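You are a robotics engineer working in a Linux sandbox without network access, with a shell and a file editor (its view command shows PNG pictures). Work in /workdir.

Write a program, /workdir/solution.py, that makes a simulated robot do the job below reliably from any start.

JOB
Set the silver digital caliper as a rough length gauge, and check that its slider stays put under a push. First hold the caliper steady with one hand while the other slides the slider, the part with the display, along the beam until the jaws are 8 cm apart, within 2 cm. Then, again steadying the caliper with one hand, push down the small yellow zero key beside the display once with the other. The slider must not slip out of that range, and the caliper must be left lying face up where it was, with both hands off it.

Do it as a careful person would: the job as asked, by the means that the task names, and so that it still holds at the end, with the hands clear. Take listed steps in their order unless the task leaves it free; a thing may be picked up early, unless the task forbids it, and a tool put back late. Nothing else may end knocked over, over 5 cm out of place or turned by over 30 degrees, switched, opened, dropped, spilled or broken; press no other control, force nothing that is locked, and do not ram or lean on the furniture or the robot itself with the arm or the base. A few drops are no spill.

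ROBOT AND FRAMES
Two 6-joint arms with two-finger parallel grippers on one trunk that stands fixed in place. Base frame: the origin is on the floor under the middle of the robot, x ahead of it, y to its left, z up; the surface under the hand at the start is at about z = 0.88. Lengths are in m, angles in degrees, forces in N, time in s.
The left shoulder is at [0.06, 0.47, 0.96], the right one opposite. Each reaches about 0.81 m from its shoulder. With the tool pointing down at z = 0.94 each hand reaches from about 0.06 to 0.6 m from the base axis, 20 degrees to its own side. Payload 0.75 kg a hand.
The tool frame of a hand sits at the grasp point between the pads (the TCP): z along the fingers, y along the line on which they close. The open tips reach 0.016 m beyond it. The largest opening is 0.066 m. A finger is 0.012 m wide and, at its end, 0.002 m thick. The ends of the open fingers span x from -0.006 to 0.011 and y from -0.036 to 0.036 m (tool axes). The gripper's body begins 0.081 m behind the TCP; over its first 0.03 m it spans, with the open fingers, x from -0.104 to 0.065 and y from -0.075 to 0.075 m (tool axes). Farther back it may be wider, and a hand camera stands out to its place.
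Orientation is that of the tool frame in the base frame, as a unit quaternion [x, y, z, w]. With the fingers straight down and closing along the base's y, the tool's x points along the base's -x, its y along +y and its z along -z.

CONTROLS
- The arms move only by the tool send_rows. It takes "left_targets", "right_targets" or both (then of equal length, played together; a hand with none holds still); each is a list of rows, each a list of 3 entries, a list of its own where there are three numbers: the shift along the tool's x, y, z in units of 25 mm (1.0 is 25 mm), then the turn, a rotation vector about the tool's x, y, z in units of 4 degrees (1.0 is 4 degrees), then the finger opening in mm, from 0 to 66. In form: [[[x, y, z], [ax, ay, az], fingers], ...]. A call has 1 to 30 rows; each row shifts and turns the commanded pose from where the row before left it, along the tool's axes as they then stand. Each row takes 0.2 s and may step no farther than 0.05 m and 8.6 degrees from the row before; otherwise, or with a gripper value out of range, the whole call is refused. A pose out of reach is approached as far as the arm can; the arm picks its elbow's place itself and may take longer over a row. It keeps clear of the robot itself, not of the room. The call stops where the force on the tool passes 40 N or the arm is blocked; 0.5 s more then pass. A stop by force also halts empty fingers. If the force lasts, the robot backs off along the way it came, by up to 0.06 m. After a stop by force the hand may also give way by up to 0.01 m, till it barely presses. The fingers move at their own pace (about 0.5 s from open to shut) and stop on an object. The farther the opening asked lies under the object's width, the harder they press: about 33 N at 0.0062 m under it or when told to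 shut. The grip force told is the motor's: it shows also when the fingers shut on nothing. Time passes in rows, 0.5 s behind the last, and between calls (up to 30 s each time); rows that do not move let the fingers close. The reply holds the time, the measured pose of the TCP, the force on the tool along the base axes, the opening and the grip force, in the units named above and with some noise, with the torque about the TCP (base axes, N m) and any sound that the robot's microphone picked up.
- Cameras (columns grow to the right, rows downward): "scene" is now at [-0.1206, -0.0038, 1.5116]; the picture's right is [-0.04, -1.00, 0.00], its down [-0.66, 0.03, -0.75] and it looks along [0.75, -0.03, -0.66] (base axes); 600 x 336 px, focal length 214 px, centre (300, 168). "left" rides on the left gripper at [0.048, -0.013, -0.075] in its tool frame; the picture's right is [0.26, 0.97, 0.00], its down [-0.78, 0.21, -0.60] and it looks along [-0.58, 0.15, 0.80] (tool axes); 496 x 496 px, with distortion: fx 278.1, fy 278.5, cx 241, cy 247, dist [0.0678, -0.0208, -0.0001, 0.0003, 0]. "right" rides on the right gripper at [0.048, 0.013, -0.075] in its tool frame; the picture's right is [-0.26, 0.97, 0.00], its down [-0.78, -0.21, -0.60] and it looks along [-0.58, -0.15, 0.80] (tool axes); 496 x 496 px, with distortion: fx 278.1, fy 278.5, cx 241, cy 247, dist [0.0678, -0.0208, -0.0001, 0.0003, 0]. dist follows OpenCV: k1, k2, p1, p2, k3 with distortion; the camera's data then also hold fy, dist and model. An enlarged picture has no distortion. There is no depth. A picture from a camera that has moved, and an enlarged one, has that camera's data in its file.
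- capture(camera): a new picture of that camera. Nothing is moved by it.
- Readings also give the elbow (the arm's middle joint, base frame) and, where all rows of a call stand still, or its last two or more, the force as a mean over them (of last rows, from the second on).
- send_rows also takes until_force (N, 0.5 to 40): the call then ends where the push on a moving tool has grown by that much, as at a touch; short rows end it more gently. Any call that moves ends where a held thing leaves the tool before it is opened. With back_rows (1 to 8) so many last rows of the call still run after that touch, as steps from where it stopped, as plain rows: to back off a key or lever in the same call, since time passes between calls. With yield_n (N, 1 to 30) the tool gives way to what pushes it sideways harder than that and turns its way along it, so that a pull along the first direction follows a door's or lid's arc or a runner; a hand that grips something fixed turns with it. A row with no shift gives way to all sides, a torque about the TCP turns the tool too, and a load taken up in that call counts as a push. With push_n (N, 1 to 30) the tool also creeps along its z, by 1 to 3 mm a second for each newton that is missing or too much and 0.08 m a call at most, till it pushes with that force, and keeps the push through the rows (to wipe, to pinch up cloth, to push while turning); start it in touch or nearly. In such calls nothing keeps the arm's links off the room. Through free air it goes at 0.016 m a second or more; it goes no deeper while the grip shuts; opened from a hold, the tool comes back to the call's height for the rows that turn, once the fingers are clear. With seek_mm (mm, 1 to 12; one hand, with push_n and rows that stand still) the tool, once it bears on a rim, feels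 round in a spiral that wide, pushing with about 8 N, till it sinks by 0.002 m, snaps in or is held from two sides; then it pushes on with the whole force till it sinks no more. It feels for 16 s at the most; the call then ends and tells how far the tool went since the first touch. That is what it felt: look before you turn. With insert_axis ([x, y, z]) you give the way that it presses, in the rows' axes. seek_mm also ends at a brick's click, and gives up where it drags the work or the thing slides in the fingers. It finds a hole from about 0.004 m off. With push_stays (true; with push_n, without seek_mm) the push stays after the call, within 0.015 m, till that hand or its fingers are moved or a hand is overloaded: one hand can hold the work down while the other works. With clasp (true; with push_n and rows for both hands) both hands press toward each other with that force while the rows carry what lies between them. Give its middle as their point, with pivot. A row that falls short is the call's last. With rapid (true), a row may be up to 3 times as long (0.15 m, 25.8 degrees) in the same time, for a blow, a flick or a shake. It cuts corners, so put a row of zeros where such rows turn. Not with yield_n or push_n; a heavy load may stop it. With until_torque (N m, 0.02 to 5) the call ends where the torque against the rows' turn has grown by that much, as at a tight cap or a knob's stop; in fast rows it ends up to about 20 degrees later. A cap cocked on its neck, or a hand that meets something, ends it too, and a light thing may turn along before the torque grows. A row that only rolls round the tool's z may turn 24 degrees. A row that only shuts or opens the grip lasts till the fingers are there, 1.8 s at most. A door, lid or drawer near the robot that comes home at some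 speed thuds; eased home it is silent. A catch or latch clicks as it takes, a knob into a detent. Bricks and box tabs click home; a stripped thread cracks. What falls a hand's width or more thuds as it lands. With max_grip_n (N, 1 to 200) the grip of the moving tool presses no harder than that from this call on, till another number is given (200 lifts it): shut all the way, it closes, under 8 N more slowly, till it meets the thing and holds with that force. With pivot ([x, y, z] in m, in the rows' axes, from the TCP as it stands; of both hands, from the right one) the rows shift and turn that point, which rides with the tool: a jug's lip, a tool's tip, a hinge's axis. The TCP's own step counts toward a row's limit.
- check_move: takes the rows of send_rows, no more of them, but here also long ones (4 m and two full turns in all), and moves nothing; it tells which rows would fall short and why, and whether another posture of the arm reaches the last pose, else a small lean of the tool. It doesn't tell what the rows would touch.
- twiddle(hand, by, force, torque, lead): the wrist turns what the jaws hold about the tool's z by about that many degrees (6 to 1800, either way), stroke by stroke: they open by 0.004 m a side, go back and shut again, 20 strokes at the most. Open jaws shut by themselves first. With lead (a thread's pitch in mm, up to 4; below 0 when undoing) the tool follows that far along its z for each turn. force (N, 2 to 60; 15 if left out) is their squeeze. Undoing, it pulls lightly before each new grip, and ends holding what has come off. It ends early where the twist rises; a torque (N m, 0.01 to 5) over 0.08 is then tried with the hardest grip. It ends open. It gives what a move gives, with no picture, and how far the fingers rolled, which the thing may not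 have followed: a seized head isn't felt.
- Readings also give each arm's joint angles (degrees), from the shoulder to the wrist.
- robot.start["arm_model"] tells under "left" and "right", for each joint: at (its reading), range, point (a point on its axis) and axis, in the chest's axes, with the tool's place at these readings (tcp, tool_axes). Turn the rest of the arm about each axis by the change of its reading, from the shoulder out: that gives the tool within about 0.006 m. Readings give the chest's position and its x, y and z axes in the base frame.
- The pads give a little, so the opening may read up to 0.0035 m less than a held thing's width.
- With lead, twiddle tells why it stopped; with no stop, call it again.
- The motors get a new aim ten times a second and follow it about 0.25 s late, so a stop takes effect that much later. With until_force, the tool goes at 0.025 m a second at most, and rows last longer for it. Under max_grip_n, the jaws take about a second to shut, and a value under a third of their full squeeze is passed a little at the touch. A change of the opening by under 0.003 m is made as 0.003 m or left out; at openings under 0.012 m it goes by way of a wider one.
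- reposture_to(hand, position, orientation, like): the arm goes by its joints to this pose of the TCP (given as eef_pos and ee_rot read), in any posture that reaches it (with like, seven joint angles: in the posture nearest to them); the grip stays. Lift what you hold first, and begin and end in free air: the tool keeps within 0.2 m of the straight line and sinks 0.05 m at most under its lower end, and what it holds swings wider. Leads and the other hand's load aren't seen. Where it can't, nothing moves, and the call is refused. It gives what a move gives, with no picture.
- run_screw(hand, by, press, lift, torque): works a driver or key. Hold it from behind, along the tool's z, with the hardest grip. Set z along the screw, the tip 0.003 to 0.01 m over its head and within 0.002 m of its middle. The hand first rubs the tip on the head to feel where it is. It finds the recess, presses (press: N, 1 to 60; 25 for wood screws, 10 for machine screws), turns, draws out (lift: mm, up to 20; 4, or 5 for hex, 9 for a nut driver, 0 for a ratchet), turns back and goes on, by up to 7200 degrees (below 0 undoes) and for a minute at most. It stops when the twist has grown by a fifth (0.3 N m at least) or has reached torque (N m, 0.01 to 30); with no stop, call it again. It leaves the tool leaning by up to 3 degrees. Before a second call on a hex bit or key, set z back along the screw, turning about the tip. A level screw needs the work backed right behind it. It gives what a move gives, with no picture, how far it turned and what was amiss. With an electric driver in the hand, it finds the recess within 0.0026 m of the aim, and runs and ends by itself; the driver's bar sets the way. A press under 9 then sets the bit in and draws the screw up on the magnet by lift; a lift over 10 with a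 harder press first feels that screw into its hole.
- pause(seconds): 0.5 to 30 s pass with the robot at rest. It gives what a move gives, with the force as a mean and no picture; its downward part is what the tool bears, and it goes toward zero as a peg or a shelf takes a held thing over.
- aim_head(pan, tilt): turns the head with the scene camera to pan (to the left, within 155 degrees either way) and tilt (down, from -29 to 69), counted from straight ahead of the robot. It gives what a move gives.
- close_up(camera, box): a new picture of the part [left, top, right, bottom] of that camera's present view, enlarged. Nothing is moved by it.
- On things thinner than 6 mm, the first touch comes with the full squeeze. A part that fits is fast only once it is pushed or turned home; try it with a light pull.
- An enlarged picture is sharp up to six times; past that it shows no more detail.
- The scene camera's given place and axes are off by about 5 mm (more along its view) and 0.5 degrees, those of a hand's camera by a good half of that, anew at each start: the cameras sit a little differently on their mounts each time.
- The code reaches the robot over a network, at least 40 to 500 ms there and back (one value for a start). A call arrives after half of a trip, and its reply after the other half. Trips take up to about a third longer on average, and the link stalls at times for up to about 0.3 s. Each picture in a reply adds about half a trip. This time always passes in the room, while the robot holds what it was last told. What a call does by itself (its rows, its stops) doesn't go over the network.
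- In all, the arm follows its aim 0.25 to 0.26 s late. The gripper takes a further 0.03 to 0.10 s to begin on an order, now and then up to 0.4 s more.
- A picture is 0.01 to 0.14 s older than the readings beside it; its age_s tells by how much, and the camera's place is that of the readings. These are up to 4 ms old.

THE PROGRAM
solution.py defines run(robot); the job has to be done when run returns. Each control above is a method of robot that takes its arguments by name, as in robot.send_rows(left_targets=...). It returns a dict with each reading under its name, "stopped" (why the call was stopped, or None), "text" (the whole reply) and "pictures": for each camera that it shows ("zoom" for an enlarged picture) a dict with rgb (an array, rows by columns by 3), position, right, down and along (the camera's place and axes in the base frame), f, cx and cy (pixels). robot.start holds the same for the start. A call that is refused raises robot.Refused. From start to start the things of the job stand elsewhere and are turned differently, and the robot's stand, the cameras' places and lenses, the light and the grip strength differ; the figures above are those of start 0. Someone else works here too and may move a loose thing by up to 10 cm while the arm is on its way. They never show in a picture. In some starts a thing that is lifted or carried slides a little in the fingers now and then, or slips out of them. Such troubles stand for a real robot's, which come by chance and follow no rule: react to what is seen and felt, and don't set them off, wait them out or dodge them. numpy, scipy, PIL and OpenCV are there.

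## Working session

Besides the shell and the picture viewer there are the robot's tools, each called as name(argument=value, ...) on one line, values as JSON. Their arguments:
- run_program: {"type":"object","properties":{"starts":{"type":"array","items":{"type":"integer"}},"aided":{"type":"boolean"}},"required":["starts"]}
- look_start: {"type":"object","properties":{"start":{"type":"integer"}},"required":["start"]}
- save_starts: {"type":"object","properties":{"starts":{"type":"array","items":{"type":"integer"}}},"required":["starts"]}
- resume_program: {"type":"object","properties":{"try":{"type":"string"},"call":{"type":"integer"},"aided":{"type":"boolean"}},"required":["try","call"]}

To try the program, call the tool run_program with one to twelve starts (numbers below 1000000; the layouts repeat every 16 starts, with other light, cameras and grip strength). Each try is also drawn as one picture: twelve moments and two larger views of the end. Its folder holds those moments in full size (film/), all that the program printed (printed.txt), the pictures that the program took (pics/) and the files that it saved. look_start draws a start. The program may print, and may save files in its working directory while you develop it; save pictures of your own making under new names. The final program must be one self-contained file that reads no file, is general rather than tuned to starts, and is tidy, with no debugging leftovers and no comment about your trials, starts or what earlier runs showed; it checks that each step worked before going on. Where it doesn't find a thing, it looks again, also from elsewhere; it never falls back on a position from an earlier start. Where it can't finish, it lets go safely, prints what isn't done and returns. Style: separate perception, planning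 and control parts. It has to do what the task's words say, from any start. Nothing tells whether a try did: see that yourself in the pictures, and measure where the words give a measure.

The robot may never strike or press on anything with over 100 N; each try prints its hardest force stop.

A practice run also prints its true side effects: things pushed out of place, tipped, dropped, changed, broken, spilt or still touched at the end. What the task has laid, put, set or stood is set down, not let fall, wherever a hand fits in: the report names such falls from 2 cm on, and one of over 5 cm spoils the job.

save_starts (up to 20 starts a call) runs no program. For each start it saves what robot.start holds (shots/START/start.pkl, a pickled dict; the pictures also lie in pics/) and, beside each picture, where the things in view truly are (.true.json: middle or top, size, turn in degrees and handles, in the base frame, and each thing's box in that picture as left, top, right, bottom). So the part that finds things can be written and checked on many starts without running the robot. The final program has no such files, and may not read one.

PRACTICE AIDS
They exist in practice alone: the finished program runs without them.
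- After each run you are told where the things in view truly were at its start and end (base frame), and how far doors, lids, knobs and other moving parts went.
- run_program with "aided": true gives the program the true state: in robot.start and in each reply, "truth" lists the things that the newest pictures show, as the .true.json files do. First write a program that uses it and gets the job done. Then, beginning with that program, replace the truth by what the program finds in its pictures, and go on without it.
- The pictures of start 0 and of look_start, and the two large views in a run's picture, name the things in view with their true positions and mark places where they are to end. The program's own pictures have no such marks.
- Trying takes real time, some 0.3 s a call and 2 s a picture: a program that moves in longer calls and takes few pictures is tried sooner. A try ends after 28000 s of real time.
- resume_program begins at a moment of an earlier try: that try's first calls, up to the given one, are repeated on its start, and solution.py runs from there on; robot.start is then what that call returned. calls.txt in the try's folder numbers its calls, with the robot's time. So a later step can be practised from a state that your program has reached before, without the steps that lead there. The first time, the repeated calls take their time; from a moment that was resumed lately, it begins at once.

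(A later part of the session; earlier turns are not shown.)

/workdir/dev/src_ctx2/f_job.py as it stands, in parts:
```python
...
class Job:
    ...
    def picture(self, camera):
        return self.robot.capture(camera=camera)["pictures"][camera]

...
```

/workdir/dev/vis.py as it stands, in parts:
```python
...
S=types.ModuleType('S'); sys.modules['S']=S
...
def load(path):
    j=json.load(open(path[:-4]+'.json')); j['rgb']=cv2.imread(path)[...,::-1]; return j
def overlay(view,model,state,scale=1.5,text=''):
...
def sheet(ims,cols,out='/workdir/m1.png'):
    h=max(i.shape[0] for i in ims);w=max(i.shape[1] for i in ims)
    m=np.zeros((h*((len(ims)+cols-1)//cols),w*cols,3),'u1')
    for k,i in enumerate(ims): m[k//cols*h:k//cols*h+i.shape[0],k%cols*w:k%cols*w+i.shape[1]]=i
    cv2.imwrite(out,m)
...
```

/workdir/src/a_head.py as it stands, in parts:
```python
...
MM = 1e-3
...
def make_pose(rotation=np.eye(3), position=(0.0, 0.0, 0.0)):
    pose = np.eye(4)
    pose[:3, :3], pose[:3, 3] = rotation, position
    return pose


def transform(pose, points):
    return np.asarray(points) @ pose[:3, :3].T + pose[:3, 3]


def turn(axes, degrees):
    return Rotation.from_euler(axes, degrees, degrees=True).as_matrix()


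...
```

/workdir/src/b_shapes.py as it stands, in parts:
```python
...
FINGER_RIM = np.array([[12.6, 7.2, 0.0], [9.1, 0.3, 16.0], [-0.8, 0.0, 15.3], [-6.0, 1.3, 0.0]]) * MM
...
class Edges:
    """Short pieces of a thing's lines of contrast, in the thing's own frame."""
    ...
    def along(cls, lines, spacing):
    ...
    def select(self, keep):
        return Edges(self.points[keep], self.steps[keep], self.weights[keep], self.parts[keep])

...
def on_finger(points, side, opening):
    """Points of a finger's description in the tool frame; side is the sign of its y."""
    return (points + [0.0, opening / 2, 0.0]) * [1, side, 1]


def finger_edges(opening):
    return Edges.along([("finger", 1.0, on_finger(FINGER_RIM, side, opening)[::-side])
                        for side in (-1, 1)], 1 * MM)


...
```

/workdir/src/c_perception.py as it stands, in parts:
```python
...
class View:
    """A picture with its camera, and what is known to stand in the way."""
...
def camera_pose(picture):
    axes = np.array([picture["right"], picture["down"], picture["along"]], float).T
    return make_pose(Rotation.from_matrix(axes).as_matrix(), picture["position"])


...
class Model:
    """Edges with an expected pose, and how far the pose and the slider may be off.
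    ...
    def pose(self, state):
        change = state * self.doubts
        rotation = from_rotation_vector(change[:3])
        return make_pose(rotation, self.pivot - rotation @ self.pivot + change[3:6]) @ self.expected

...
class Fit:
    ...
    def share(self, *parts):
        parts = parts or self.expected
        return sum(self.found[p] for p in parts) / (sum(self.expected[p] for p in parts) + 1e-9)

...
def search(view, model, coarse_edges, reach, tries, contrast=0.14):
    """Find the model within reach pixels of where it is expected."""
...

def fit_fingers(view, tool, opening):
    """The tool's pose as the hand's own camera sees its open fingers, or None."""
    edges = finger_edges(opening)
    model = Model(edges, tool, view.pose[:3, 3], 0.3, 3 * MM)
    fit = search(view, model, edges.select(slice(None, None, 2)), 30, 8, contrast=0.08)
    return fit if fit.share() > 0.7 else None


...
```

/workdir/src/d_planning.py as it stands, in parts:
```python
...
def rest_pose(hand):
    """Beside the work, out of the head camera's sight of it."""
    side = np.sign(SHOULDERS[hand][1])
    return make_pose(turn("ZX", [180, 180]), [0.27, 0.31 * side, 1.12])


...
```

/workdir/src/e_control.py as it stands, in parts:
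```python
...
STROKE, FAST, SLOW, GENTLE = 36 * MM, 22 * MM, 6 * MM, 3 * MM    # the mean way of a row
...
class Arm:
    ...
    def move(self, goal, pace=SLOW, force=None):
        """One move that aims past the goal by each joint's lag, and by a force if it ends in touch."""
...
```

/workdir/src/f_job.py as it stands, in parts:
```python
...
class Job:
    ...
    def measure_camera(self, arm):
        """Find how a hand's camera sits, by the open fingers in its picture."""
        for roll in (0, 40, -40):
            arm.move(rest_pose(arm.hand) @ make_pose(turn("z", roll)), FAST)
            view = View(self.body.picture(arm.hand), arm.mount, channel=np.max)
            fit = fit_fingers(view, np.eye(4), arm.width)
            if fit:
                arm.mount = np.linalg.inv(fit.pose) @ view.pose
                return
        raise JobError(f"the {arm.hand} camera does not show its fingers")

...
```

```bash
cd /workdir && sed -E 's/st \[[^]]*\]//' runs/031_start105/dev.log | cut -c1-135 | head -36; echo;  sed -E 's/st \[[^]]*\]//' runs/031_start106/dev.log | cut -c1-135 | head -18
```

```text
3s c1 l tip [ 260.3  312.9 1107.7] err [-1.4  3.1  3.8] 1.2 F [ 8.3 -8.7  7.4] w 66.1  
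6s c3 r tip [ 260.3 -311.5 1108.2] err [-1.4 -1.6  4.2] 0.9 F [ 8.3  8.1 10.4] w 66.1  
== find_caliper
  LOOK01 head b221/221 h116/116 s283/284 t49/49  gap -0.1 at [353.1 -83.8 884.1] yaw -74.1 
== take_hold
15s c8 r tip [139.5 -16.8  84.8] err [-0.4  0.3 -1.6] 0.3 F [ 20.5 -18.8  -6. ] w 66.1  
  LOOK02 head b181/186 h116/116 s283/285 t49/49  gap -0.1 at [352.7 -83.8 884.6] yaw -74.0 
  LOOK03 hand b115/115 h0/0 s0/0 t42/42  gap -0.1 tip [135.8 -21.1  86. ] was [139.5 -16.8  84.8] 
19s c11 r tip [127.8  -4.3  32.2] err [-1.8  1.1 -0.7] 0.2 F [ 18.2 -20.3  -1.9] w 36.0  
  LOOK04 head b22/22 h116/116 s255/256 t0/0  gap -0.2 at [351.7 -83.9 886. ] yaw -74.1 
  LOOK05 hand b178/178 h0/0 s0/0 t43/43  gap -0.1 tip [127.5  -6.8  30.6] was [127.8  -4.3  32.2] 
21s c14 r tip [124.3  -0.4   6.8] err [-1.5  0.7  0.4] 0.3 F [ 11.6 -12.4   0.6] w 36.0  
  LOOK06 head b3/3 h116/116 s166/166 t0/0  gap -0.2 at [351.8 -84.  885.7] yaw -74.2 
  LOOK07 hand b184/184 h0/0 s5/5 t44/44  gap -0.1 tip [124.5  -1.3   5.9] was [124.3  -0.4   6.8] 
24s c17 r tip [122.7   0.1  -4.8] err [-2.1  0.1  0.6] 0.6 F [ 18.2 -20.1   5.2] w 36.4 push 3.0 
  LOOK08 hand b153/153 h0/0 s43/53 t44/44  gap -0.1 tip [122.5  -0.7  -4.8] was [122.7   0.1  -4.8] 
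  LOOK09 head b0/0 h115/115 s110/112 t0/0  gap -0.0 at [351.3 -83.4 885. ] yaw -75.0 
28s c21 r tip [117.9  16.3  -5.6] err [-0.7  0.  -1.2] 0.5 F [ 22.8 -21.5  -0.4] w 15.3  
30s c22 r tip [111.3  30.6  -6.2] err [-0.1 -0.2 -1.5] 0.5 F [ 23.9 -22.7  -1.9] w 15.3  
31s c23 r tip [102.6  46.2  -6.5] err [-1.2  1.1 -1.7] 0.5 F [ 25.8 -23.9  -3.2] w 15.3  
33s c24 r tip [95.2 58.5 -6. ] err [-1.1 -0.6 -1.1] 0.3 F [ 24.7 -24.3  -3. ] w 15.3  
35s c25 r tip [89.  72.7 -5.6] err [ 0.2 -0.3 -0.5] 0.4 F [ 23.6 -24.3  -2.6] w 15.3  
37s c26 r tip [79.8 87.7 -5.5] err [-1.2  1.1 -0.3] 0.2 F [ 24.5 -23.9  -3.4] w 15.3  
38s c27 r tip [ 72.2 100.5  -4.2] err [-1.1  0.5  1.2] 0.5 F [ 14.8 -16.8  -0.4] w 15.3  
40s c28 r tip [ 63.4 114.7  -2.8] err [-2.   1.5  2.8] 0.7 F [ 2.5 -5.6  1.5] w 15.3  
== let_go
42s c29 l tip [-299.7    2.6  211.3] err [-2.1 -0.5  1.4] 0.5 F [-8.3 -5.6 -9.6] w 66.1  
48s c31 r tip [ 57.5 120.4  58.7] err [ -1.6   2.8 -14.1] 0.9 F [-10.8  11.9  -3.4] w 36.4  
53s c32 r tip [ 301.9 -160.   223.7] err [ 0.9 -3.   1.2] 1.0 F [-6.2 10.7  7.3] w 66.1  
== DRAGGED
== find_caliper
  LOOK10 head b128/129 h104/104 s220/220 t41/41  gap 0.5 at [444.2 -10.2 884.9] yaw -22.8 
PLAN right [180.   0. -35.] 3.7 [ 75. -12. -30.] 0.6
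== take_hold
60s c36 r tip [209.5  -7.5  92.7] err [ 1.6  1.1 -3.5] 0.7 F [-15.7 -24.5  -6.2] w 66.1  
  LOOK11 head b129/129 h104/104 s220/220 t41/41  gap 0.5 at [444.2 -10.2 884.9] yaw -22.8 

3s c1 l tip [ 259.8  312.7 1107.9] err [-1.9  2.9  3.9] 1.0 F [ 9.9 -8.8 10.7] w 66.1  
7s c3 r tip [ 259.7 -311.9 1108.5] err [-2.  -2.   4.5] 1.1 F [9.2 9.  8.1] w 66.1  
== find_caliper
  LOOK01 head b238/238 h107/107 s279/281 t45/45  gap 0.0 at [421.3 -28.1 881.6] yaw -87.6 
== take_hold
17s c8 r tip [121.5   1.5  94.4] err [-1.4  1.5 -0.3] 0.3 F [ 7.7 -9.4 -2. ] w 66.1  
  LOOK02 head b238/238 h107/107 s279/281 t46/46  gap -0.0 at [421.3 -28.1 881.7] yaw -87.6 
  LOOK03 hand b187/187 h109/109 s279/279 t45/45  gap 0.0 tip [121.    5.6  86.2] was [121.5   1.5  94.4] 
22s c11 r tip [124.3   0.   35. ] err [0.1 0.  0.3] 0.1 F [-2.9  4.   6.6] w 36.0  
  LOOK04 head b207/207 h107/107 s279/281 t46/46  gap -0.0 at [421.2 -28.1 881.8] yaw -87.6 
  LOOK05 hand b263/263 h0/0 s148/161 t65/65  gap -0.0 tip [123.5  -2.6  34.1] was [124.3   0.   35. ] 
25s c14 r tip [124.7  -0.1   7. ] err [ 0.  -0.1  0.2] 0.3 F [-2.5  3.1  5.8] w 36.0  
  LOOK06 head b62/82 h107/107 s280/282 t0/0  gap -0.1 at [418.4 -28.6 884.9] yaw -87.7 
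  LOOK07 hand b329/329 h0/0 s35/50 t82/82  gap -0.1 tip [124.3  -1.3   7.4] was [124.7  -0.1   7. ] 
29s c17 r tip [125.7  -1.2  -5.1] err [ 0.7 -1.2  0.3] 0.4 F [0.8 1.6 8.5] w 35.8 push 3.0 
  LOOK08 hand b351/351 h0/0 s10/10 t0/0  gap -0.1 tip [125.7  -1.2  -4.3] was [125.7  -1.2  -5.1] 
  LOOK09 hand b351/351 h0/0 s10/10 t0/0  gap -0.1 tip [125.7  -1.2  -4.3] was [125.7  -1.2  -5.1] 
== let_go
```

```bash
cd /workdir && sed -E 's/st \[[^]]*\]//' runs/031_start101/dev.log | cut -c1-135 | sed -n 53,60p; python - <<'E'
import cv2,numpy as np
d='runs/031_start101/'
ims=[cv2.resize(cv2.imread(d+f'ov_{n}hand.jpg'),(430,430)) for n in ('07','08','15','16','23','24')]
cv2.imwrite('m1.png',np.vstack([np.hstack(ims[:3]),np.hstack(ims[3:])]))
import pickle
c=pickle.load(open(d+'calls.pkl','rb'))
for i in (14,17,32,35,50,53):
    n,k,r=c[i]; print(i+1,n,np.round(r['right_eef_pos'],4),r['right_joint angles'],r['right_contact_force'],r['right_torque'],r['right_width'],r['right_grip_force'])
E
```

```text
  LOOK23 hand b130/130 h13/13 s53/77 t109/109  gap 0.3 tip [217.1  -0.2   8.9] was [217.2  -0.4   8.9] 
91s c54 r tip [217.5  -0.2   1.3] err [-0.5 -0.2  4.6] 0.4 F [ 1.1  2.9 14.9] w 36.6 push 3.0 
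  LOOK24 hand b120/120 h14/14 s49/77 t113/113  gap 0.3 tip [217.5  -0.2   1.6] was [217.5  -0.2   1.3] 
  LOOK25 head b153/153 h120/120 s283/284 t0/0  gap 0.2 at [358.6 -79.5 889.3] yaw -63.8 
== measure_gap
103s c59 l tip [-10.4 -41.9  63.9] err [-0.7  1.  -2.4] 0.6 F [-0.6  0.4  4.8] w 66.0  
  LOOK26 hand b79/79 h145/145 s287/291 t0/0  gap 0.2 tip [-13.9 -48.   63.7] was [-10.4 -41.9  63.9] 
== push_slider
15 send_rows [ 0.3774 -0.0816  0.8986] [58.7, 40.4, 0.0, 62.6, -20.3, 88.1, -55.9] [2.2, 6.3, 5.9] [-0.19, 0.25, -0.1] 0.036 0.0
18 send_rows [ 0.3783 -0.0817  0.8979] [58.7, 38.9, 0.0, 65.2, -20.5, 85.0, -55.5] [6.2, 17.9, 12.0] [-0.44, 0.34, -0.18] 0.0366 2.1
33 send_rows [ 0.4263 -0.1737  0.8958] [36.2, 25.6, 0.0, 86.0, 7.1, 66.2, 94.6] [4.5, 4.4, 6.5] [-0.17, 0.32, -0.01] 0.036 0.1
36 send_rows [ 0.4272 -0.1739  0.8947] [36.1, 25.4, 0.0, 86.7, 7.2, 65.0, 94.7] [3.5, 2.1, 24.9] [-0.54, 0.79, 0.07] 0.037 3.8
51 send_rows [ 0.4152 -0.1657  0.9009] [29.4, 26.1, 0.0, 88.3, 29.3, 68.3, -100.6] [4.1, 1.4, 5.6] [-0.08, 0.27, 0.11] 0.036 0.0
54 send_rows [ 0.4154 -0.1659  0.8933] [29.2, 27.0, 0.0, 88.7, 29.8, 67.7, -101.4] [3.2, 0.1, 14.9] [-0.26, 0.48, 0.19] 0.0366 1.5
```

View /workdir/m1.png

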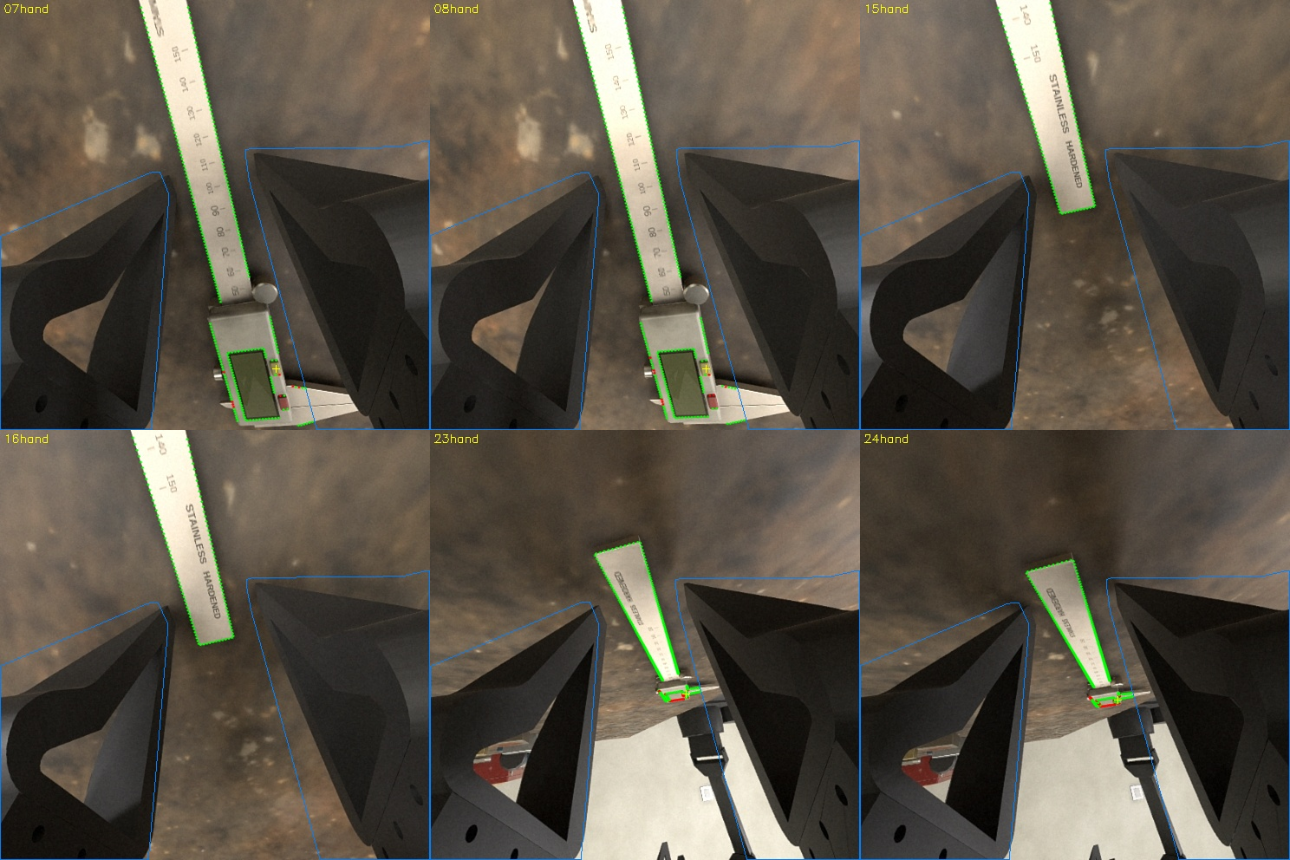

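```bash
cd /workdir/dev && cat t_fingers.py; ls ../runs/031_start101/pics | head; ls ../runs | wc -l; ls ../shots | wc -l
```

```text
from vis import *
from scipy.spatial.transform import Rotation as Rot
from scipy.optimize import least_squares
data=[]
for s in range(16):
    d=pickle.load(open(f'/workdir/shots/{s}/start.pkl','rb'))
    for h in S.HANDS:
        tool=S.make_pose(Rot.from_quat(d[h+'_ee_rot']).as_matrix(),d[h+'_eef_pos'])
        data.append((s,h,d[h+'_width'],tool,S.View(d['pictures'][h],channel=np.max)))
for it in range(4):
    sts=[];obs=[];sh=[]
    for s,h,w,tool,v in data:
        edges=S.finger_edges(w); m=S.Model(edges,tool,v.pose[:3,3],.3,3e-3)
        f=S.search(v,m,edges.select(slice(None,None,2)),30,8,.08)
        rel=np.linalg.inv(tool)@f.pose; sts.append(np.r_[rel[:3,3]*1000,np.degrees(S.rotation_vector(rel[:3,:3]))]); sh.append(f.share())
        e,px,n,wt=m.layout(v,f.state); err=S.find_steps(v,px,n,4,.08); ok=np.isfinite(err)
        obs.append((v,f,m,w,(px+n*np.nan_to_num(err)[:,None])[ok],n[ok],ok))
    print(np.round(sh,2)); print(np.mean(sts,0),np.std(sts,0))
    R0=S.FINGER_RIM.copy(); counts=[max(1,round(np.linalg.norm(b-a)/1e-3)) for a,b in zip(R0[:-1],R0[1:])]
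    def rim(x):
        R=R0.copy(); R[0,0]+=x[0];R[0,1]+=x[1];R[1,0]+=x[2];R[2,0]+=x[3];R[2,2]+=x[4];R[3,0]+=x[5];R[3,1]+=x[6]; return R
    def res(x):
        R=rim(x*1e-3); r=[]
        P=np.concatenate([[a+(b-a)*(k+.5)/c for k in range(c)] for a,b,c in zip(R[:-1],R[1:],counts)])
        for i,(v,f,m,w,t,n,ok) in enumerate(obs):
            Q=np.r_[S.on_finger(P,-1,w),S.on_finger(P,1,w)[::-1]]
            st=x[7+7*i:14+7*i]
            r+=list(np.sum((v.project(S.transform(m.pose(st),Q))[ok]-t)*n,1))+list(st)
        return np.r_[r,x[:7]*.3]
    x=least_squares(res,np.r_[np.zeros(7),np.concatenate([o[1].state for o in obs])],loss='cauchy',max_nfev=6)
    S.FINGER_RIM=rim(x.x*1e-3); print(S.FINGER_RIM.ravel()*1000,np.median(np.abs(x.fun)))
ims=[]
for v,f,m,w,*_ in obs[4:8]:
    a=overlay(v,m,f.state,3)[360:900,300:1200]; ims.append(a)
sheet(ims,2)
000_left.json
000_left.png
000_right.json
000_right.png
000_scene.json
000_scene.png
002_left.json
002_left.png
005_right.json
005_right.png
97
16
```

```bash
cd /workdir/dev && cat > t_fing2.py <<'E'
from vis import *
import os,re
from scipy.spatial.transform import Rotation as Rot
def dataset():
    seen=set(); out=[]
    for d in sorted(glob.glob('/workdir/runs/*'))[::-1]:
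        s=int(d.split('start')[-1].split('_')[0]) if re.search(r'start\d+',d) else None
        if s in seen or not os.path.exists(d+'/calls.pkl'): continue
        try: c=pickle.load(open(d+'/calls.pkl','rb'))
        except Exception: continue
        if len(c)<5 or 'left_eef_pos' not in c[0][2]: continue
        for h in S.HANDS:
            i=next((i for i,x in enumerate(c[:7]) if x[0]=='capture' and x[1]['camera']==h),None)
            if i is None: continue
            p=d+f'/pics/{i+1:03d}_{h}.png'
            if not os.path.exists(p): continue
            r=c[i-1][2]
            if abs(abs(r[h+'_eef_pos'][1])-.31)>.02: continue
            tool=S.make_pose(Rot.from_quat(r[h+'_ee_rot']).as_matrix(),r[h+'_eef_pos'])
            pic=load(p); mount=np.linalg.inv(tool)@S.camera_pose(pic)
            out.append((s,h,r[h+'_width'],mount,pic,d)); seen.add(s)
    return out
if __name__=='__main__':
    D=dataset(); print(len(D)); rows=[]
    for s,h,w,mount,pic,d in D:
        v=S.View(pic,mount,channel=np.max); e=S.finger_edges(w); m=S.Model(e,np.eye(4),v.pose[:3,3],.3,3e-3)
        f=S.search(v,m,e.select(slice(None,None,2)),30,8,.08)
        tip=S.transform(f.pose,[4e-3,0,.016])-[4e-3,0,.016]
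        rows.append(np.r_[s,h=='right',f.share(),tip*1e3,f.state[:3]*.3])
    R=np.array(rows); print(R[:,2:].mean(0),R[:,2:].std(0))
    print(R[np.argsort(-np.linalg.norm(R[:,3:6],axis=1))[:10]]); print(R[np.argsort(R[:,2])[:12]])
E
python t_fing2.py
```

```text
63
[ 1.   -0.25  0.25  0.92 -0.08  0.01  0.15] [0.01 2.84 1.71 3.16 0.07 0.03 0.12]
[[105.     0.     1.    -8.65   1.44   6.47  -0.09  -0.06   0.19]
 [ 29.     0.     1.    -6.09   3.26   8.11  -0.22  -0.02   0.36]
 [ 74.     0.     1.    -7.33   1.21   7.42  -0.06  -0.04   0.15]
 [ 82.     0.     1.    -5.88   4.86   2.64  -0.11  -0.07   0.08]
 [ 37.     0.     1.     3.73   0.02  -6.86  -0.04   0.     0.02]
 [ 31.     0.     1.    -4.2    1.49   5.81  -0.24  -0.02   0.42]
 [ 76.     0.     1.     6.04   1.56  -2.81  -0.01   0.08  -0.13]
 [ 90.     0.     1.    -3.    -0.6    5.68  -0.05   0.02   0.17]
 [ 32.     0.     1.    -3.14  -0.76   5.3    0.07  -0.01  -0.01]
 [  5.     0.     1.     2.65  -1.94  -4.92  -0.11   0.02   0.21]]
[[ 93.     0.     0.94   3.62   0.89   0.47  -0.13   0.03   0.22]
 [ 77.     0.     0.99  -2.81  -0.87   3.57   0.03  -0.01   0.03]
 [ 33.     0.     0.99   1.15  -0.09  -3.38  -0.13   0.02   0.19]
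 [101.     0.     0.99  -1.79   1.2   -1.92  -0.16  -0.05   0.24]
 [ 29.     0.     1.    -6.09   3.26   8.11  -0.22  -0.02   0.36]
 [ 74.     0.     1.    -7.33   1.21   7.42  -0.06  -0.04   0.15]
 [105.     0.     1.    -8.65   1.44   6.47  -0.09  -0.06   0.19]
 [ 31.     0.     1.    -4.2    1.49   5.81  -0.24  -0.02   0.42]
 [ 32.     0.     1.    -3.14  -0.76   5.3    0.07  -0.01  -0.01]
 [ 75.     0.     1.    -1.4    2.74   5.05  -0.09   0.01   0.11]
 [ 90.     0.     1.    -3.    -0.6    5.68  -0.05   0.02   0.17]
 [ 82.     0.     1.    -5.88   4.86   2.64  -0.11  -0.07   0.08]]
```

```bash
cd /workdir/dev && sed -i 's/^            i=next((i for i,x in enumerate(c\[:7\]) if x\[0\]==.capture. and x\[1\]\[.camera.\]==h),None)/            i=next((i for i,x in enumerate(c[:8]) if x[0]=="capture" and x[1]["camera"]==h),None)/; s/^            p=d+f.\/pics\/{i+1:03d}_{h}.png./            p=next((q for q in sorted(glob.glob(d+f"\/pics\/*_{h}.png")) if "000_" not in q),"")/' t_fing2.py && head -8 ../runs/031_start101/calls.txt | cut -c1-80; python t_fing2.py
```

```text
1 4.0 s send_rows
2 4.1 s capture
3 7.2 s send_rows
4 7.3 s capture
5 8.7 s aim_head
6 8.8 s capture
7 9.7 s close_up
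8 17.4 s send_rowsTraceback (most recent call last):
  File "/workdir/dev/t_fing2.py", line 24, in <module>
    D=dataset(); print(len(D)); rows=[]
  File "/workdir/dev/t_fing2.py", line 18, in dataset
    if abs(abs(r[h+'_eef_pos'][1])-.31)>.02: continue
               ~^^^^^^^^^^^^^^
KeyError: 'right_eef_pos'
```

```bash
cd /workdir/dev && sed -i "s/^            r=c\[i-1\]\[2\]/            r=next((x[2] for x in c[:i][::-1] if 'left_eef_pos' in x[2]),None)\n            if r is None: continue/" t_fing2.py && python t_fing2.py; ls ../runs/031_start101/pics | grep png | head -8 | tr '\n' ' '
```

```text
138
[ 0.96 -0.29  0.07  1.08 -0.    0.    0.  ] [0.07 2.74 1.8  3.06 0.1  0.03 0.18]
[[105.     0.     1.    -8.65   1.44   6.47  -0.09  -0.06   0.19]
 [ 32.     1.     0.79  -6.67  -5.68   6.34   0.16  -0.05  -0.17]
 [ 29.     0.     1.    -6.09   3.26   8.11  -0.22  -0.02   0.36]
 [ 74.     0.     1.    -7.33   1.21   7.42  -0.06  -0.04   0.15]
 [ 74.     1.     0.78  -5.29  -1.02   7.94  -0.04  -0.03  -0.01]
 [  0.     1.     0.82   6.22   1.6   -5.55   0.01   0.01  -0.03]
 [ 80.     1.     0.84  -4.8   -0.54   6.89   0.04  -0.03  -0.11]
 [ 23.     0.     1.    -4.43   1.72   6.64  -0.19  -0.01   0.35]
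 [ 82.     0.     1.    -5.88   4.86   2.64  -0.11  -0.07   0.08]
 [ 37.     0.     1.     3.73   0.02  -6.86  -0.04   0.     0.02]]
[[ 39.     1.     0.72  -2.86  -1.7    4.68   0.14  -0.01  -0.24]
 [101.     1.     0.72   3.26  -0.8   -6.56   0.01   0.02   0.13]
 [ 89.     1.     0.74  -3.59  -1.48   1.96  -0.    -0.03   0.02]
 [ 55.     1.     0.74  -2.28  -0.12   2.77   0.01  -0.03  -0.1 ]
 [ 85.     1.     0.77  -1.59  -1.46  -0.44   0.08  -0.02  -0.08]
 [ 74.     1.     0.78  -5.29  -1.02   7.94  -0.04  -0.03  -0.01]
 [ 26.     1.     0.78   0.23   5.51  -0.57   0.02   0.01  -0.29]
 [ 90.     1.     0.78   0.39  -2.17   0.98   0.11   0.01  -0.12]
 [ 32.     1.     0.79  -6.67  -5.68   6.34   0.16  -0.05  -0.17]
 [ 44.     1.     0.8    1.74  -2.25  -2.24   0.14   0.    -0.18]
 [106.     1.     0.8   -2.8    1.25   0.36  -0.04  -0.02  -0.01]
 [  0.     1.     0.82   6.22   1.6   -5.55   0.01   0.01  -0.03]]
000_left.png 000_right.png 000_scene.png 002_left.png 005_right.png 007_scene.png 008_zoom.png 012_zoom.png 
```

```bash
cd /workdir/dev && cat > t_fing3.py <<'E'
from t_fing2 import *
D=dataset(); ims=[]
want=[int(a) for a in sys.argv[1:]]
for s,h,w,mount,pic,d in D:
    if h!='right' or s not in want: continue
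    v=S.View(pic,mount,channel=np.max); e=S.finger_edges(w); m=S.Model(e,np.eye(4),v.pose[:3,3],.3,3e-3)
    f=S.search(v,m,e.select(slice(None,None,2)),30,8,.08)
    v.rgb=255*(v.rgb/255)**.6
    a=overlay(v,m,f.state,2)[220:560,130:900].copy(); cv2.putText(a,f'{s} {f.share():.2f}',(300,20),0,.6,(0,255,255)); ims.append(a)
sheet(ims,2)
E
python t_fing3.py 101 39 89 74 32 64
```

```text
(no output)
```

View /workdir/m1.png

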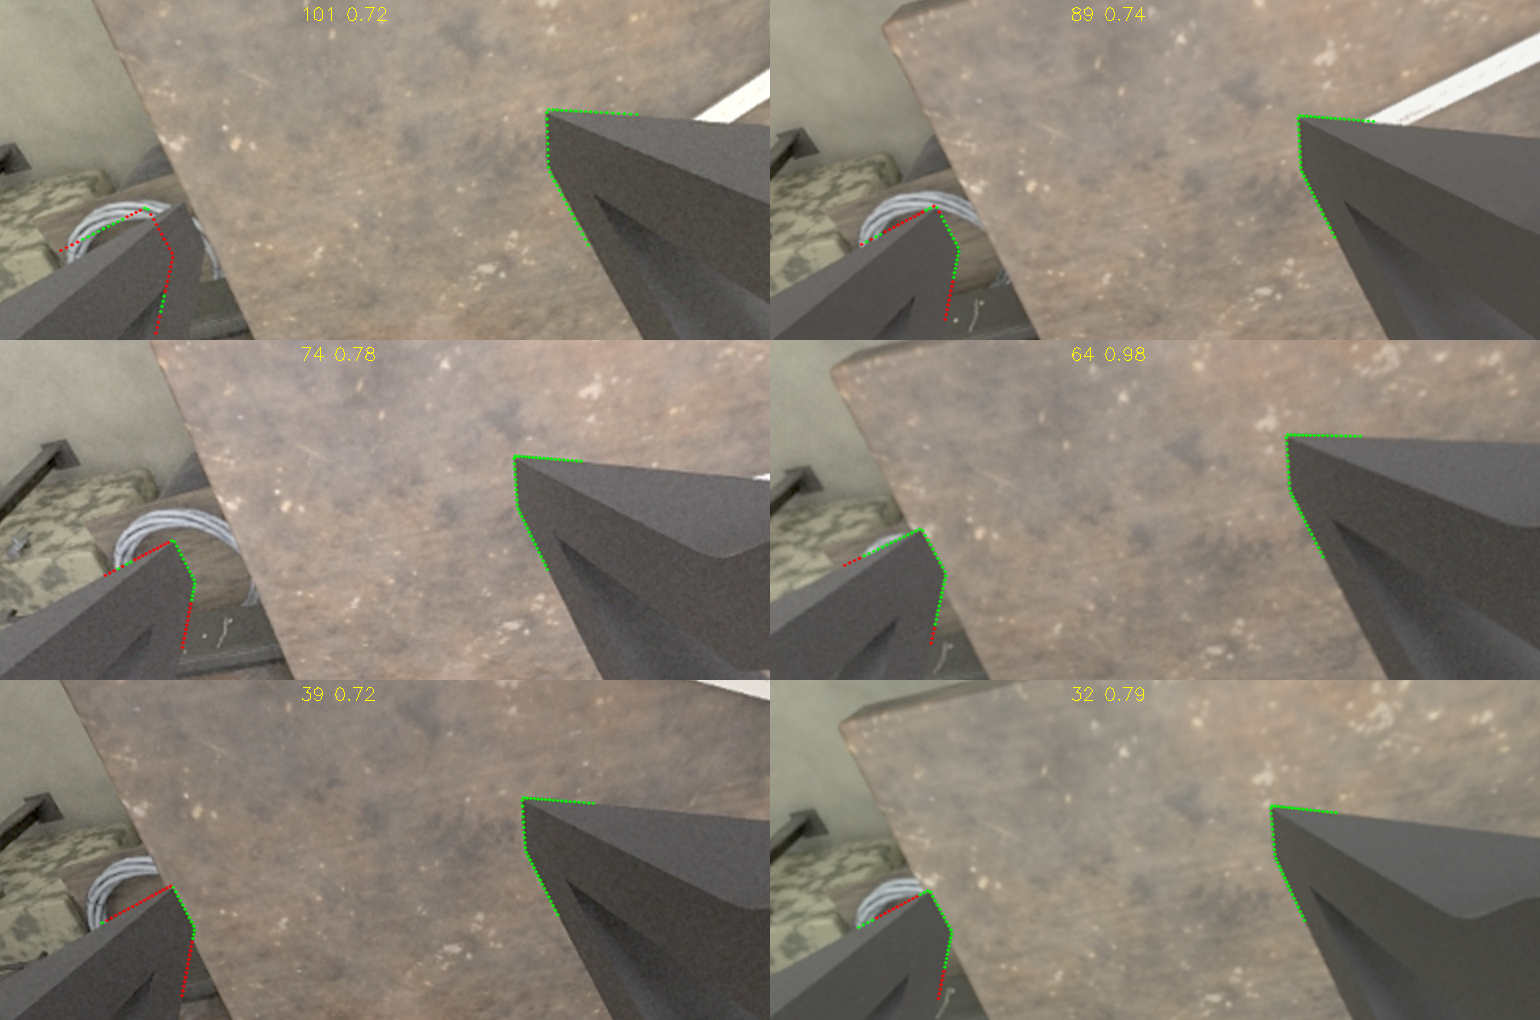

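```bash
cd /workdir/dev && cat > t_fing4.py <<'E'
from t_fing2 import *
D=dataset()
def fit(pic,mount,w):
    v=S.View(pic,mount,channel=np.max)
    e=S.Edges.along([(n, 1.0, S.on_finger(S.FINGER_RIM, side, w)[::-side]) for n,side in (('a',-1),('b',1))],1e-3)
    m=S.Model(e,np.eye(4),v.pose[:3,3],.3,3e-3)
    f=S.search(v,m,e.select(slice(None,None,2)),30,8,.08)
    return np.r_[min(f.share('a'),f.share('b')),(S.transform(f.pose,[4e-3,0,.016])-[4e-3,0,.016])*1e3]
rows=[]
for s,h,w,mount,pic,d in D:
    p0=load(d+f'/pics/000_{h}.png'); mean=dict(pic,rgb=(pic['rgb'].astype('f4')+p0['rgb'])/2)
    rows.append(np.r_[s,h=='right',fit(p0,mount,w),fit(pic,mount,w),fit(mean,mount,w)])
R=np.array(rows); np.save('fing4.npy',R)
for n,k in (('start',2),('rest',6),('mean',10)):
    for hh in (0,1):
        r=R[R[:,1]==hh]; print(n,hh,'min-share pct',np.percentile(r[:,k],[0,5,10,25,50]),'<.8:',(r[:,k]<.8).sum())
for n,k in (('start',2),('rest',6)):
    e=np.linalg.norm(R[:,k+1:k+4]-R[:,11:14],axis=1); print(n,'vs mean',np.percentile(e,[50,90,99,100]))
    for i in np.argsort(-e)[:6]: print('  ',R[i,:2],R[i,k],R[i,10],e[i].round(1))
E
python t_fing4.py
```

```text
start 0 min-share pct [0.81 0.91 0.95 0.97 1.  ] <.8: 0
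start 1 min-share pct [0.78 0.93 0.95 0.97 1.  ] <.8: 1
rest 0 min-share pct [0.88 0.99 1.   1.   1.  ] <.8: 0
rest 1 min-share pct [0.44 0.5  0.55 0.69 0.87] <.8: 28
mean 0 min-share pct [0.89 0.98 1.   1.   1.  ] <.8: 0
mean 1 min-share pct [0.76 0.88 0.92 0.96 1.  ] <.8: 1
start vs mean [0.02 0.05 0.11 0.12]
   [79.  1.] 0.7814600922521681 0.9530433724854982 0.1
   [31.  1.] 0.9999999999909859 0.9033638868596509 0.1
   [105.   1.] 0.9999999999901842 0.9301824942690637 0.1
   [71.  1.] 0.9410126692915304 0.8415459498619487 0.1
   [96.  1.] 0.9999999999906549 0.9999999999906499 0.1
   [87.  1.] 0.9999999999905165 0.8882203879412311 0.1
rest vs mean [ 0.03  0.09  0.2  10.52]
   [101.   1.] 0.43871463844098185 0.9541318746404337 10.5
   [82.  1.] 0.6907062399839529 0.9379350716886687 0.2
   [80.  1.] 0.6738167673812532 0.9746240990559334 0.2
   [85.  1.] 0.5298406782072738 0.8816790396663178 0.2
   [39.  1.] 0.4351617116890828 0.9999999999900488 0.1
   [31.  1.] 0.6510915268937503 0.9033638868596509 0.1
```

```bash
cd /workdir && python - <<'E'
def rep(old,new):
    global s
    assert s.count(old)==1,old
    s=s.replace(old,new)
p='src/b_shapes.py'; s=open(p).read()
rep('''    return Edges.along([("finger", 1.0, on_finger(FINGER_RIM, side, opening)[::-side])
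                        for side in (-1, 1)], 1 * MM)
''','''    return Edges.along([(finger, 1.0, on_finger(FINGER_RIM, side, opening)[::-side])
                        for finger, side in (("left", -1), ("right", 1))], 1 * MM)
''')
open(p,'w').write(s)
p='src/c_perception.py'; s=open(p).read()
rep('''def fit_fingers(view, tool, opening):
    """The tool's pose as the hand's own camera sees its open fingers, or None."""
    edges = finger_edges(opening)
    model = Model(edges, tool, view.pose[:3, 3], 0.3, 3 * MM)
    fit = search(view, model, edges.select(slice(None, None, 2)), 30, 8, contrast=0.08)
    return fit if fit.share() > 0.7 else None
''','''def fit_mount(pictures, mount, opening):
    """A hand camera's pose in the tool frame, by the open fingers in its pictures, or None.

    In the blend of the pictures the background evens out and the fingers stay sharp.
    """
    blend = dict(pictures[0], rgb=np.mean([picture["rgb"] for picture in pictures], axis=0))
    edges = finger_edges(opening)
    model = Model(edges, np.eye(4), mount[:3, 3], 0.3, 3 * MM)
    fit = search(View(blend, mount, channel=np.max), model, edges.select(slice(None, None, 2)), 30, 8, 0.08)
    return np.linalg.inv(fit.pose) @ mount if min(fit.share("left"), fit.share("right")) > 0.75 else None
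''')
open(p,'w').write(s)
p='src/f_job.py'; s=open(p).read()
rep('''        """Find how a hand's camera sits, by the open fingers in its picture."""
        for roll in (0, 40, -40):
            arm.move(rest_pose(arm.hand) @ make_pose(turn("z", roll)), FAST)
            view = View(self.body.picture(arm.hand), arm.mount, channel=np.max)
            fit = fit_fingers(view, np.eye(4), arm.width)
            if fit:
                arm.mount = np.linalg.inv(fit.pose) @ view.pose
                return
''','''        """Find how a hand's camera sits, if need be with its fingers against other backgrounds."""
        pictures = []
        for roll in (0, 40, -40, 0):
            pictures.append(self.body.picture(arm.hand))
            mount = fit_mount(pictures, arm.mount, arm.width)
            arm.move(rest_pose(arm.hand) @ make_pose(turn("z", roll if mount is None else 0)), FAST)
            if mount is not None:
                arm.mount = mount
                return
''')
open(p,'w').write(s)
E
cd dev; cat > t_fing5.py <<'E'
from t_fing2 import *
D=dataset(); n=[0,0,0]; err=[]
for s,h,w,mount,pic,d in D:
    p0=load(d+f'/pics/000_{h}.png')
    a,b,c=S.fit_mount([p0],mount,w),S.fit_mount([p0,pic],mount,w),S.fit_mount([pic],mount,w)
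    for k,x in enumerate((a,b,c)): n[k]+=x is None
    err.append([np.nan if x is None or b is None else 1e3*np.linalg.norm((x-b)[:3,3]) for x in (a,c)])
print(len(D),n,np.nanmax(err,axis=0))
E
python t_fing5.py; cd ..; ./build.sh dev/x_drag3.py
```

```text
138 [0, 0, 20] [0.14 0.13]
1280 solution.py
```

```bash
cd /workdir && ls && cat build.sh && wc -l src/*.py && cat src/a_head.py src/b_shapes.py
```

```text
__pycache__
build.sh
dev
m1.png
m2.png
pics
runs
shots
solution.py
src
src_bak3
src_bak4
src_bak5
src_bak6
start0
#!/bin/bash
cd /workdir
if [ "$1" = final ]; then cat src/[a-z]_*.py > solution.py; else cat src/[a-z]_*.py dev/footer.py $1 > solution.py; fi
python -m py_compile solution.py && wc -l solution.py
   69 src/a_head.py
  121 src/b_shapes.py
  332 src/c_perception.py
  180 src/d_planning.py
  162 src/e_control.py
  274 src/f_job.py
 1138 total
"""Set a digital caliper to 8 cm and press its zero key, steadying it with the other hand.

One hand pinches the tail of the beam.  The other, fingers shut, pushes the slider
open by its front face and then presses the yellow key.  The head camera finds the
caliper; the hand cameras measure it against the fingertips before every touch.

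Poses are 4x4 matrices; lengths are in m and angles in degrees unless marked.
The caliper's frame: u from the fixed jaw's face toward the tail, v across the beam
away from the long jaws, z up from the top of the beam.
"""
from copy import copy
from dataclasses import dataclass, replace
from itertools import product

import cv2
import numpy as np
from scipy.ndimage import map_coordinates
from scipy.spatial.transform import Rotation

MM = 1e-3
UP = np.array([0.0, 0.0, 1.0])
HANDS = ("left", "right")

GAP, GAP_TOLERANCE = 80 * MM, 20 * MM
BENCH_Z = 0.88


class JobError(Exception):
    """A step did not work."""


class CaliperMoved(JobError):
    """The caliper no longer lies where the plan has it."""


# ======================================================================== geometry

def make_pose(rotation=np.eye(3), position=(0.0, 0.0, 0.0)):
    pose = np.eye(4)
    pose[:3, :3], pose[:3, 3] = rotation, position
    return pose


def transform(pose, points):
    return np.asarray(points) @ pose[:3, :3].T + pose[:3, 3]


def turn(axes, degrees):
    return Rotation.from_euler(axes, degrees, degrees=True).as_matrix()


def rotation_vector(rotation):
    return Rotation.from_matrix(rotation).as_rotvec()


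def from_rotation_vector(vector):
    return Rotation.from_rotvec(vector).as_matrix()


def heading(pose):
    return np.degrees(np.arctan2(pose[1, 0], pose[0, 0]))


def distance(start, end):
    """Length and angle between two poses."""
    swing = rotation_vector(start[:3, :3].T @ end[:3, :3])
    return np.linalg.norm(end[:3, 3] - start[:3, 3]), np.degrees(np.linalg.norm(swing))


# ========================================================================== shapes

BEAM_LENGTH, BEAM_WIDTH, BEAM_THICKNESS = 232 * MM, 16 * MM, 3 * MM
BEAM_HEIGHT = 6.5 * MM                       # top of the beam over the slider's underside
SLIDER_BOX = np.array([[1.3, -13.5, -6.5], [65.0, 14.0, 8.4]]) * MM
WHEEL_BOX = np.array([[64.0, -20.0, -6.0], [76.0, -8.0, 2.8]]) * MM
ZERO_KEY = np.array([36.0, -10.8, 9.6]) * MM  # middle of the key's top, jaws shut

# Lines of contrast in mm, each with its brighter side to the left as seen from above:
# (part, weight, height, corners).  A "face" shows only when the jaws are apart.
CALIPER_LINES = (
    ("beam", 0.4, 0.0, ((0, -8), (232, -8))),
    ("beam", 0.4, 0.0, ((232, 8), (6, 8))),
    ("tail", 2.0, 0.0, ((232, -8), (232, 8))),
    ("head", 1.0, 0.0, ((-4, 8), (-12, 8), (-12, -16), (-4, -48), (0, -48))),
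    ("head face", 1.0, 0.0, ((0, -48), (0, -8))),
    ("slider face", 1.0, 0.0, ((0, -15), (0, -48))),
    ("slider", 1.0, 0.0, ((0, -48), (4, -48), (14, -16))),
    ("slider", 0.4, 7.8, ((42, -13.2), (62, -13.2))),
    ("slider", 0.4, 7.8, ((63, 13.7), (5, 13.7))),
    ("slider", 1.0, 8.55, ((6.6, -7.4), (6.6, 9.5), (46.5, 9.5), (46.5, -7.4), (41, -7.4))),
    ("slider", 1.0, 8.55, ((31, -7.4), (21, -7.4))),
    ("slider", 0.5, 9.0, ((12, -12.5), (12, -9))),
    ("slider", 0.5, 9.0, ((20, -9), (20, -12.5))),
    ("slider", 0.5, 9.0, ((32, -12.5), (32, -9))),
    ("slider", 0.5, 9.0, ((40, -9), (40, -12.5))),
)

# A finger in the tool frame, in mm: x, distance outward from its inner face, z.
FINGER_RIM = np.array([[12.6, 7.2, 0.0], [9.1, 0.3, 16.0], [-0.8, 0.0, 15.3], [-6.0, 1.3, 0.0]]) * MM
FINGER_HULLS = (
    np.array([[9.1, 0, 16], [-0.8, 0, 16], [9.1, 2, 16], [-0.8, 2, 16],
              [26, 0, -40], [-15, 0, -40], [26, 28, -40], [-15, 28, -40]]) * MM,
    np.array([[27.5, 0, -36], [-15, 0, -40], [27.5, 28, -36], [-15, 28, -40],
              [34, 0, -58], [-21, 0, -66], [34, 30, -58], [-21, 30, -66]]) * MM,
)
TIP_CORNERS = np.array([[x, y, z] for x, z in ((-0.8, 15.3), (9.1, 16.0)) for y in (-1.2, 1.2)]) * MM
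OPEN = 66 * MM

# The hand as balls (x, y, z, radius): fingers, rail, camera, side bracket, wrist.
HAND_BALLS = np.array(
    [[5, 0, 0, 12], [5, 0, -35, 30]] + [[0, y, -85, 25] for y in (-56, -28, 0, 28, 56)]
    + [[52, 0, -82, 22], [-83, 0, -115, 34], [-45, 0, -120, 22],
       [0, 0, -130, 35], [0, 0, -170, 38], [0, 0, -200, 40]]) * MM
FINGER_BALLS = 2


@dataclass(frozen=True)
class Edges:
    """Short pieces of a thing's lines of contrast, in the thing's own frame."""
    points: np.ndarray
    steps: np.ndarray        # each piece from its beginning to its end
    weights: np.ndarray
    parts: np.ndarray

    @classmethod
    def along(cls, lines, spacing):
        pieces = []
        for part, weight, corners in lines:
            for a, b in zip(corners[:-1], corners[1:]):
                count = max(1, round(np.linalg.norm(b - a) / spacing))
                pieces += [(a + (b - a) * (k + 0.5) / count, (b - a) / count, weight, part)
                           for k in range(count)]
        return cls(*map(np.array, zip(*pieces)))

    def select(self, keep):
        return Edges(self.points[keep], self.steps[keep], self.weights[keep], self.parts[keep])

    def on(self, part):
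        return np.char.startswith(self.parts, part)


def caliper_edges(spacing):
    return Edges.along([(part, weight, np.array([(u, v, z) for u, v in corners]) * MM)
                        for part, weight, z, corners in CALIPER_LINES], spacing)


def on_finger(points, side, opening):
    """Points of a finger's description in the tool frame; side is the sign of its y."""
    return (points + [0.0, opening / 2, 0.0]) * [1, side, 1]


def finger_edges(opening):
    return Edges.along([(finger, 1.0, on_finger(FINGER_RIM, side, opening)[::-side])
                        for finger, side in (("left", -1), ("right", 1))], 1 * MM)


def lowest_tip(rotation):
    """The lowest place of the shut fingertips, from the TCP along the base's axes."""
    corners = TIP_CORNERS @ rotation.T
    weights = np.exp((corners[:, 2].min() - corners[:, 2]) / (0.3 * MM))
    return weights @ corners / weights.sum()


@dataclass(frozen=True)
class Caliper:
    pose: np.ndarray
    gap: float

    @classmethod
    def lying(cls, x, y, yaw, gap):
        """A caliper that rests on the bench with the rear of its slider and its tail."""
        rear = SLIDER_BOX[1, 0] + gap
        slope = (BEAM_HEIGHT - BEAM_THICKNESS) / (BEAM_LENGTH - rear)
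        return cls(make_pose(turn("ZY", [yaw, np.degrees(slope)]),
                             [x, y, BENCH_Z + BEAM_HEIGHT + slope * rear]), gap)

    def at(self, point):
        return transform(self.pose, point)

    def spot_of(self, point):
        return transform(np.linalg.inv(self.pose), point)

    def with_gap(self, gap):
        return Caliper.lying(*self.pose[:2, 3], heading(self.pose), gap)

    @property
    def middle(self):
        return self.at([BEAM_LENGTH / 2, 0.0, 0.0])
```

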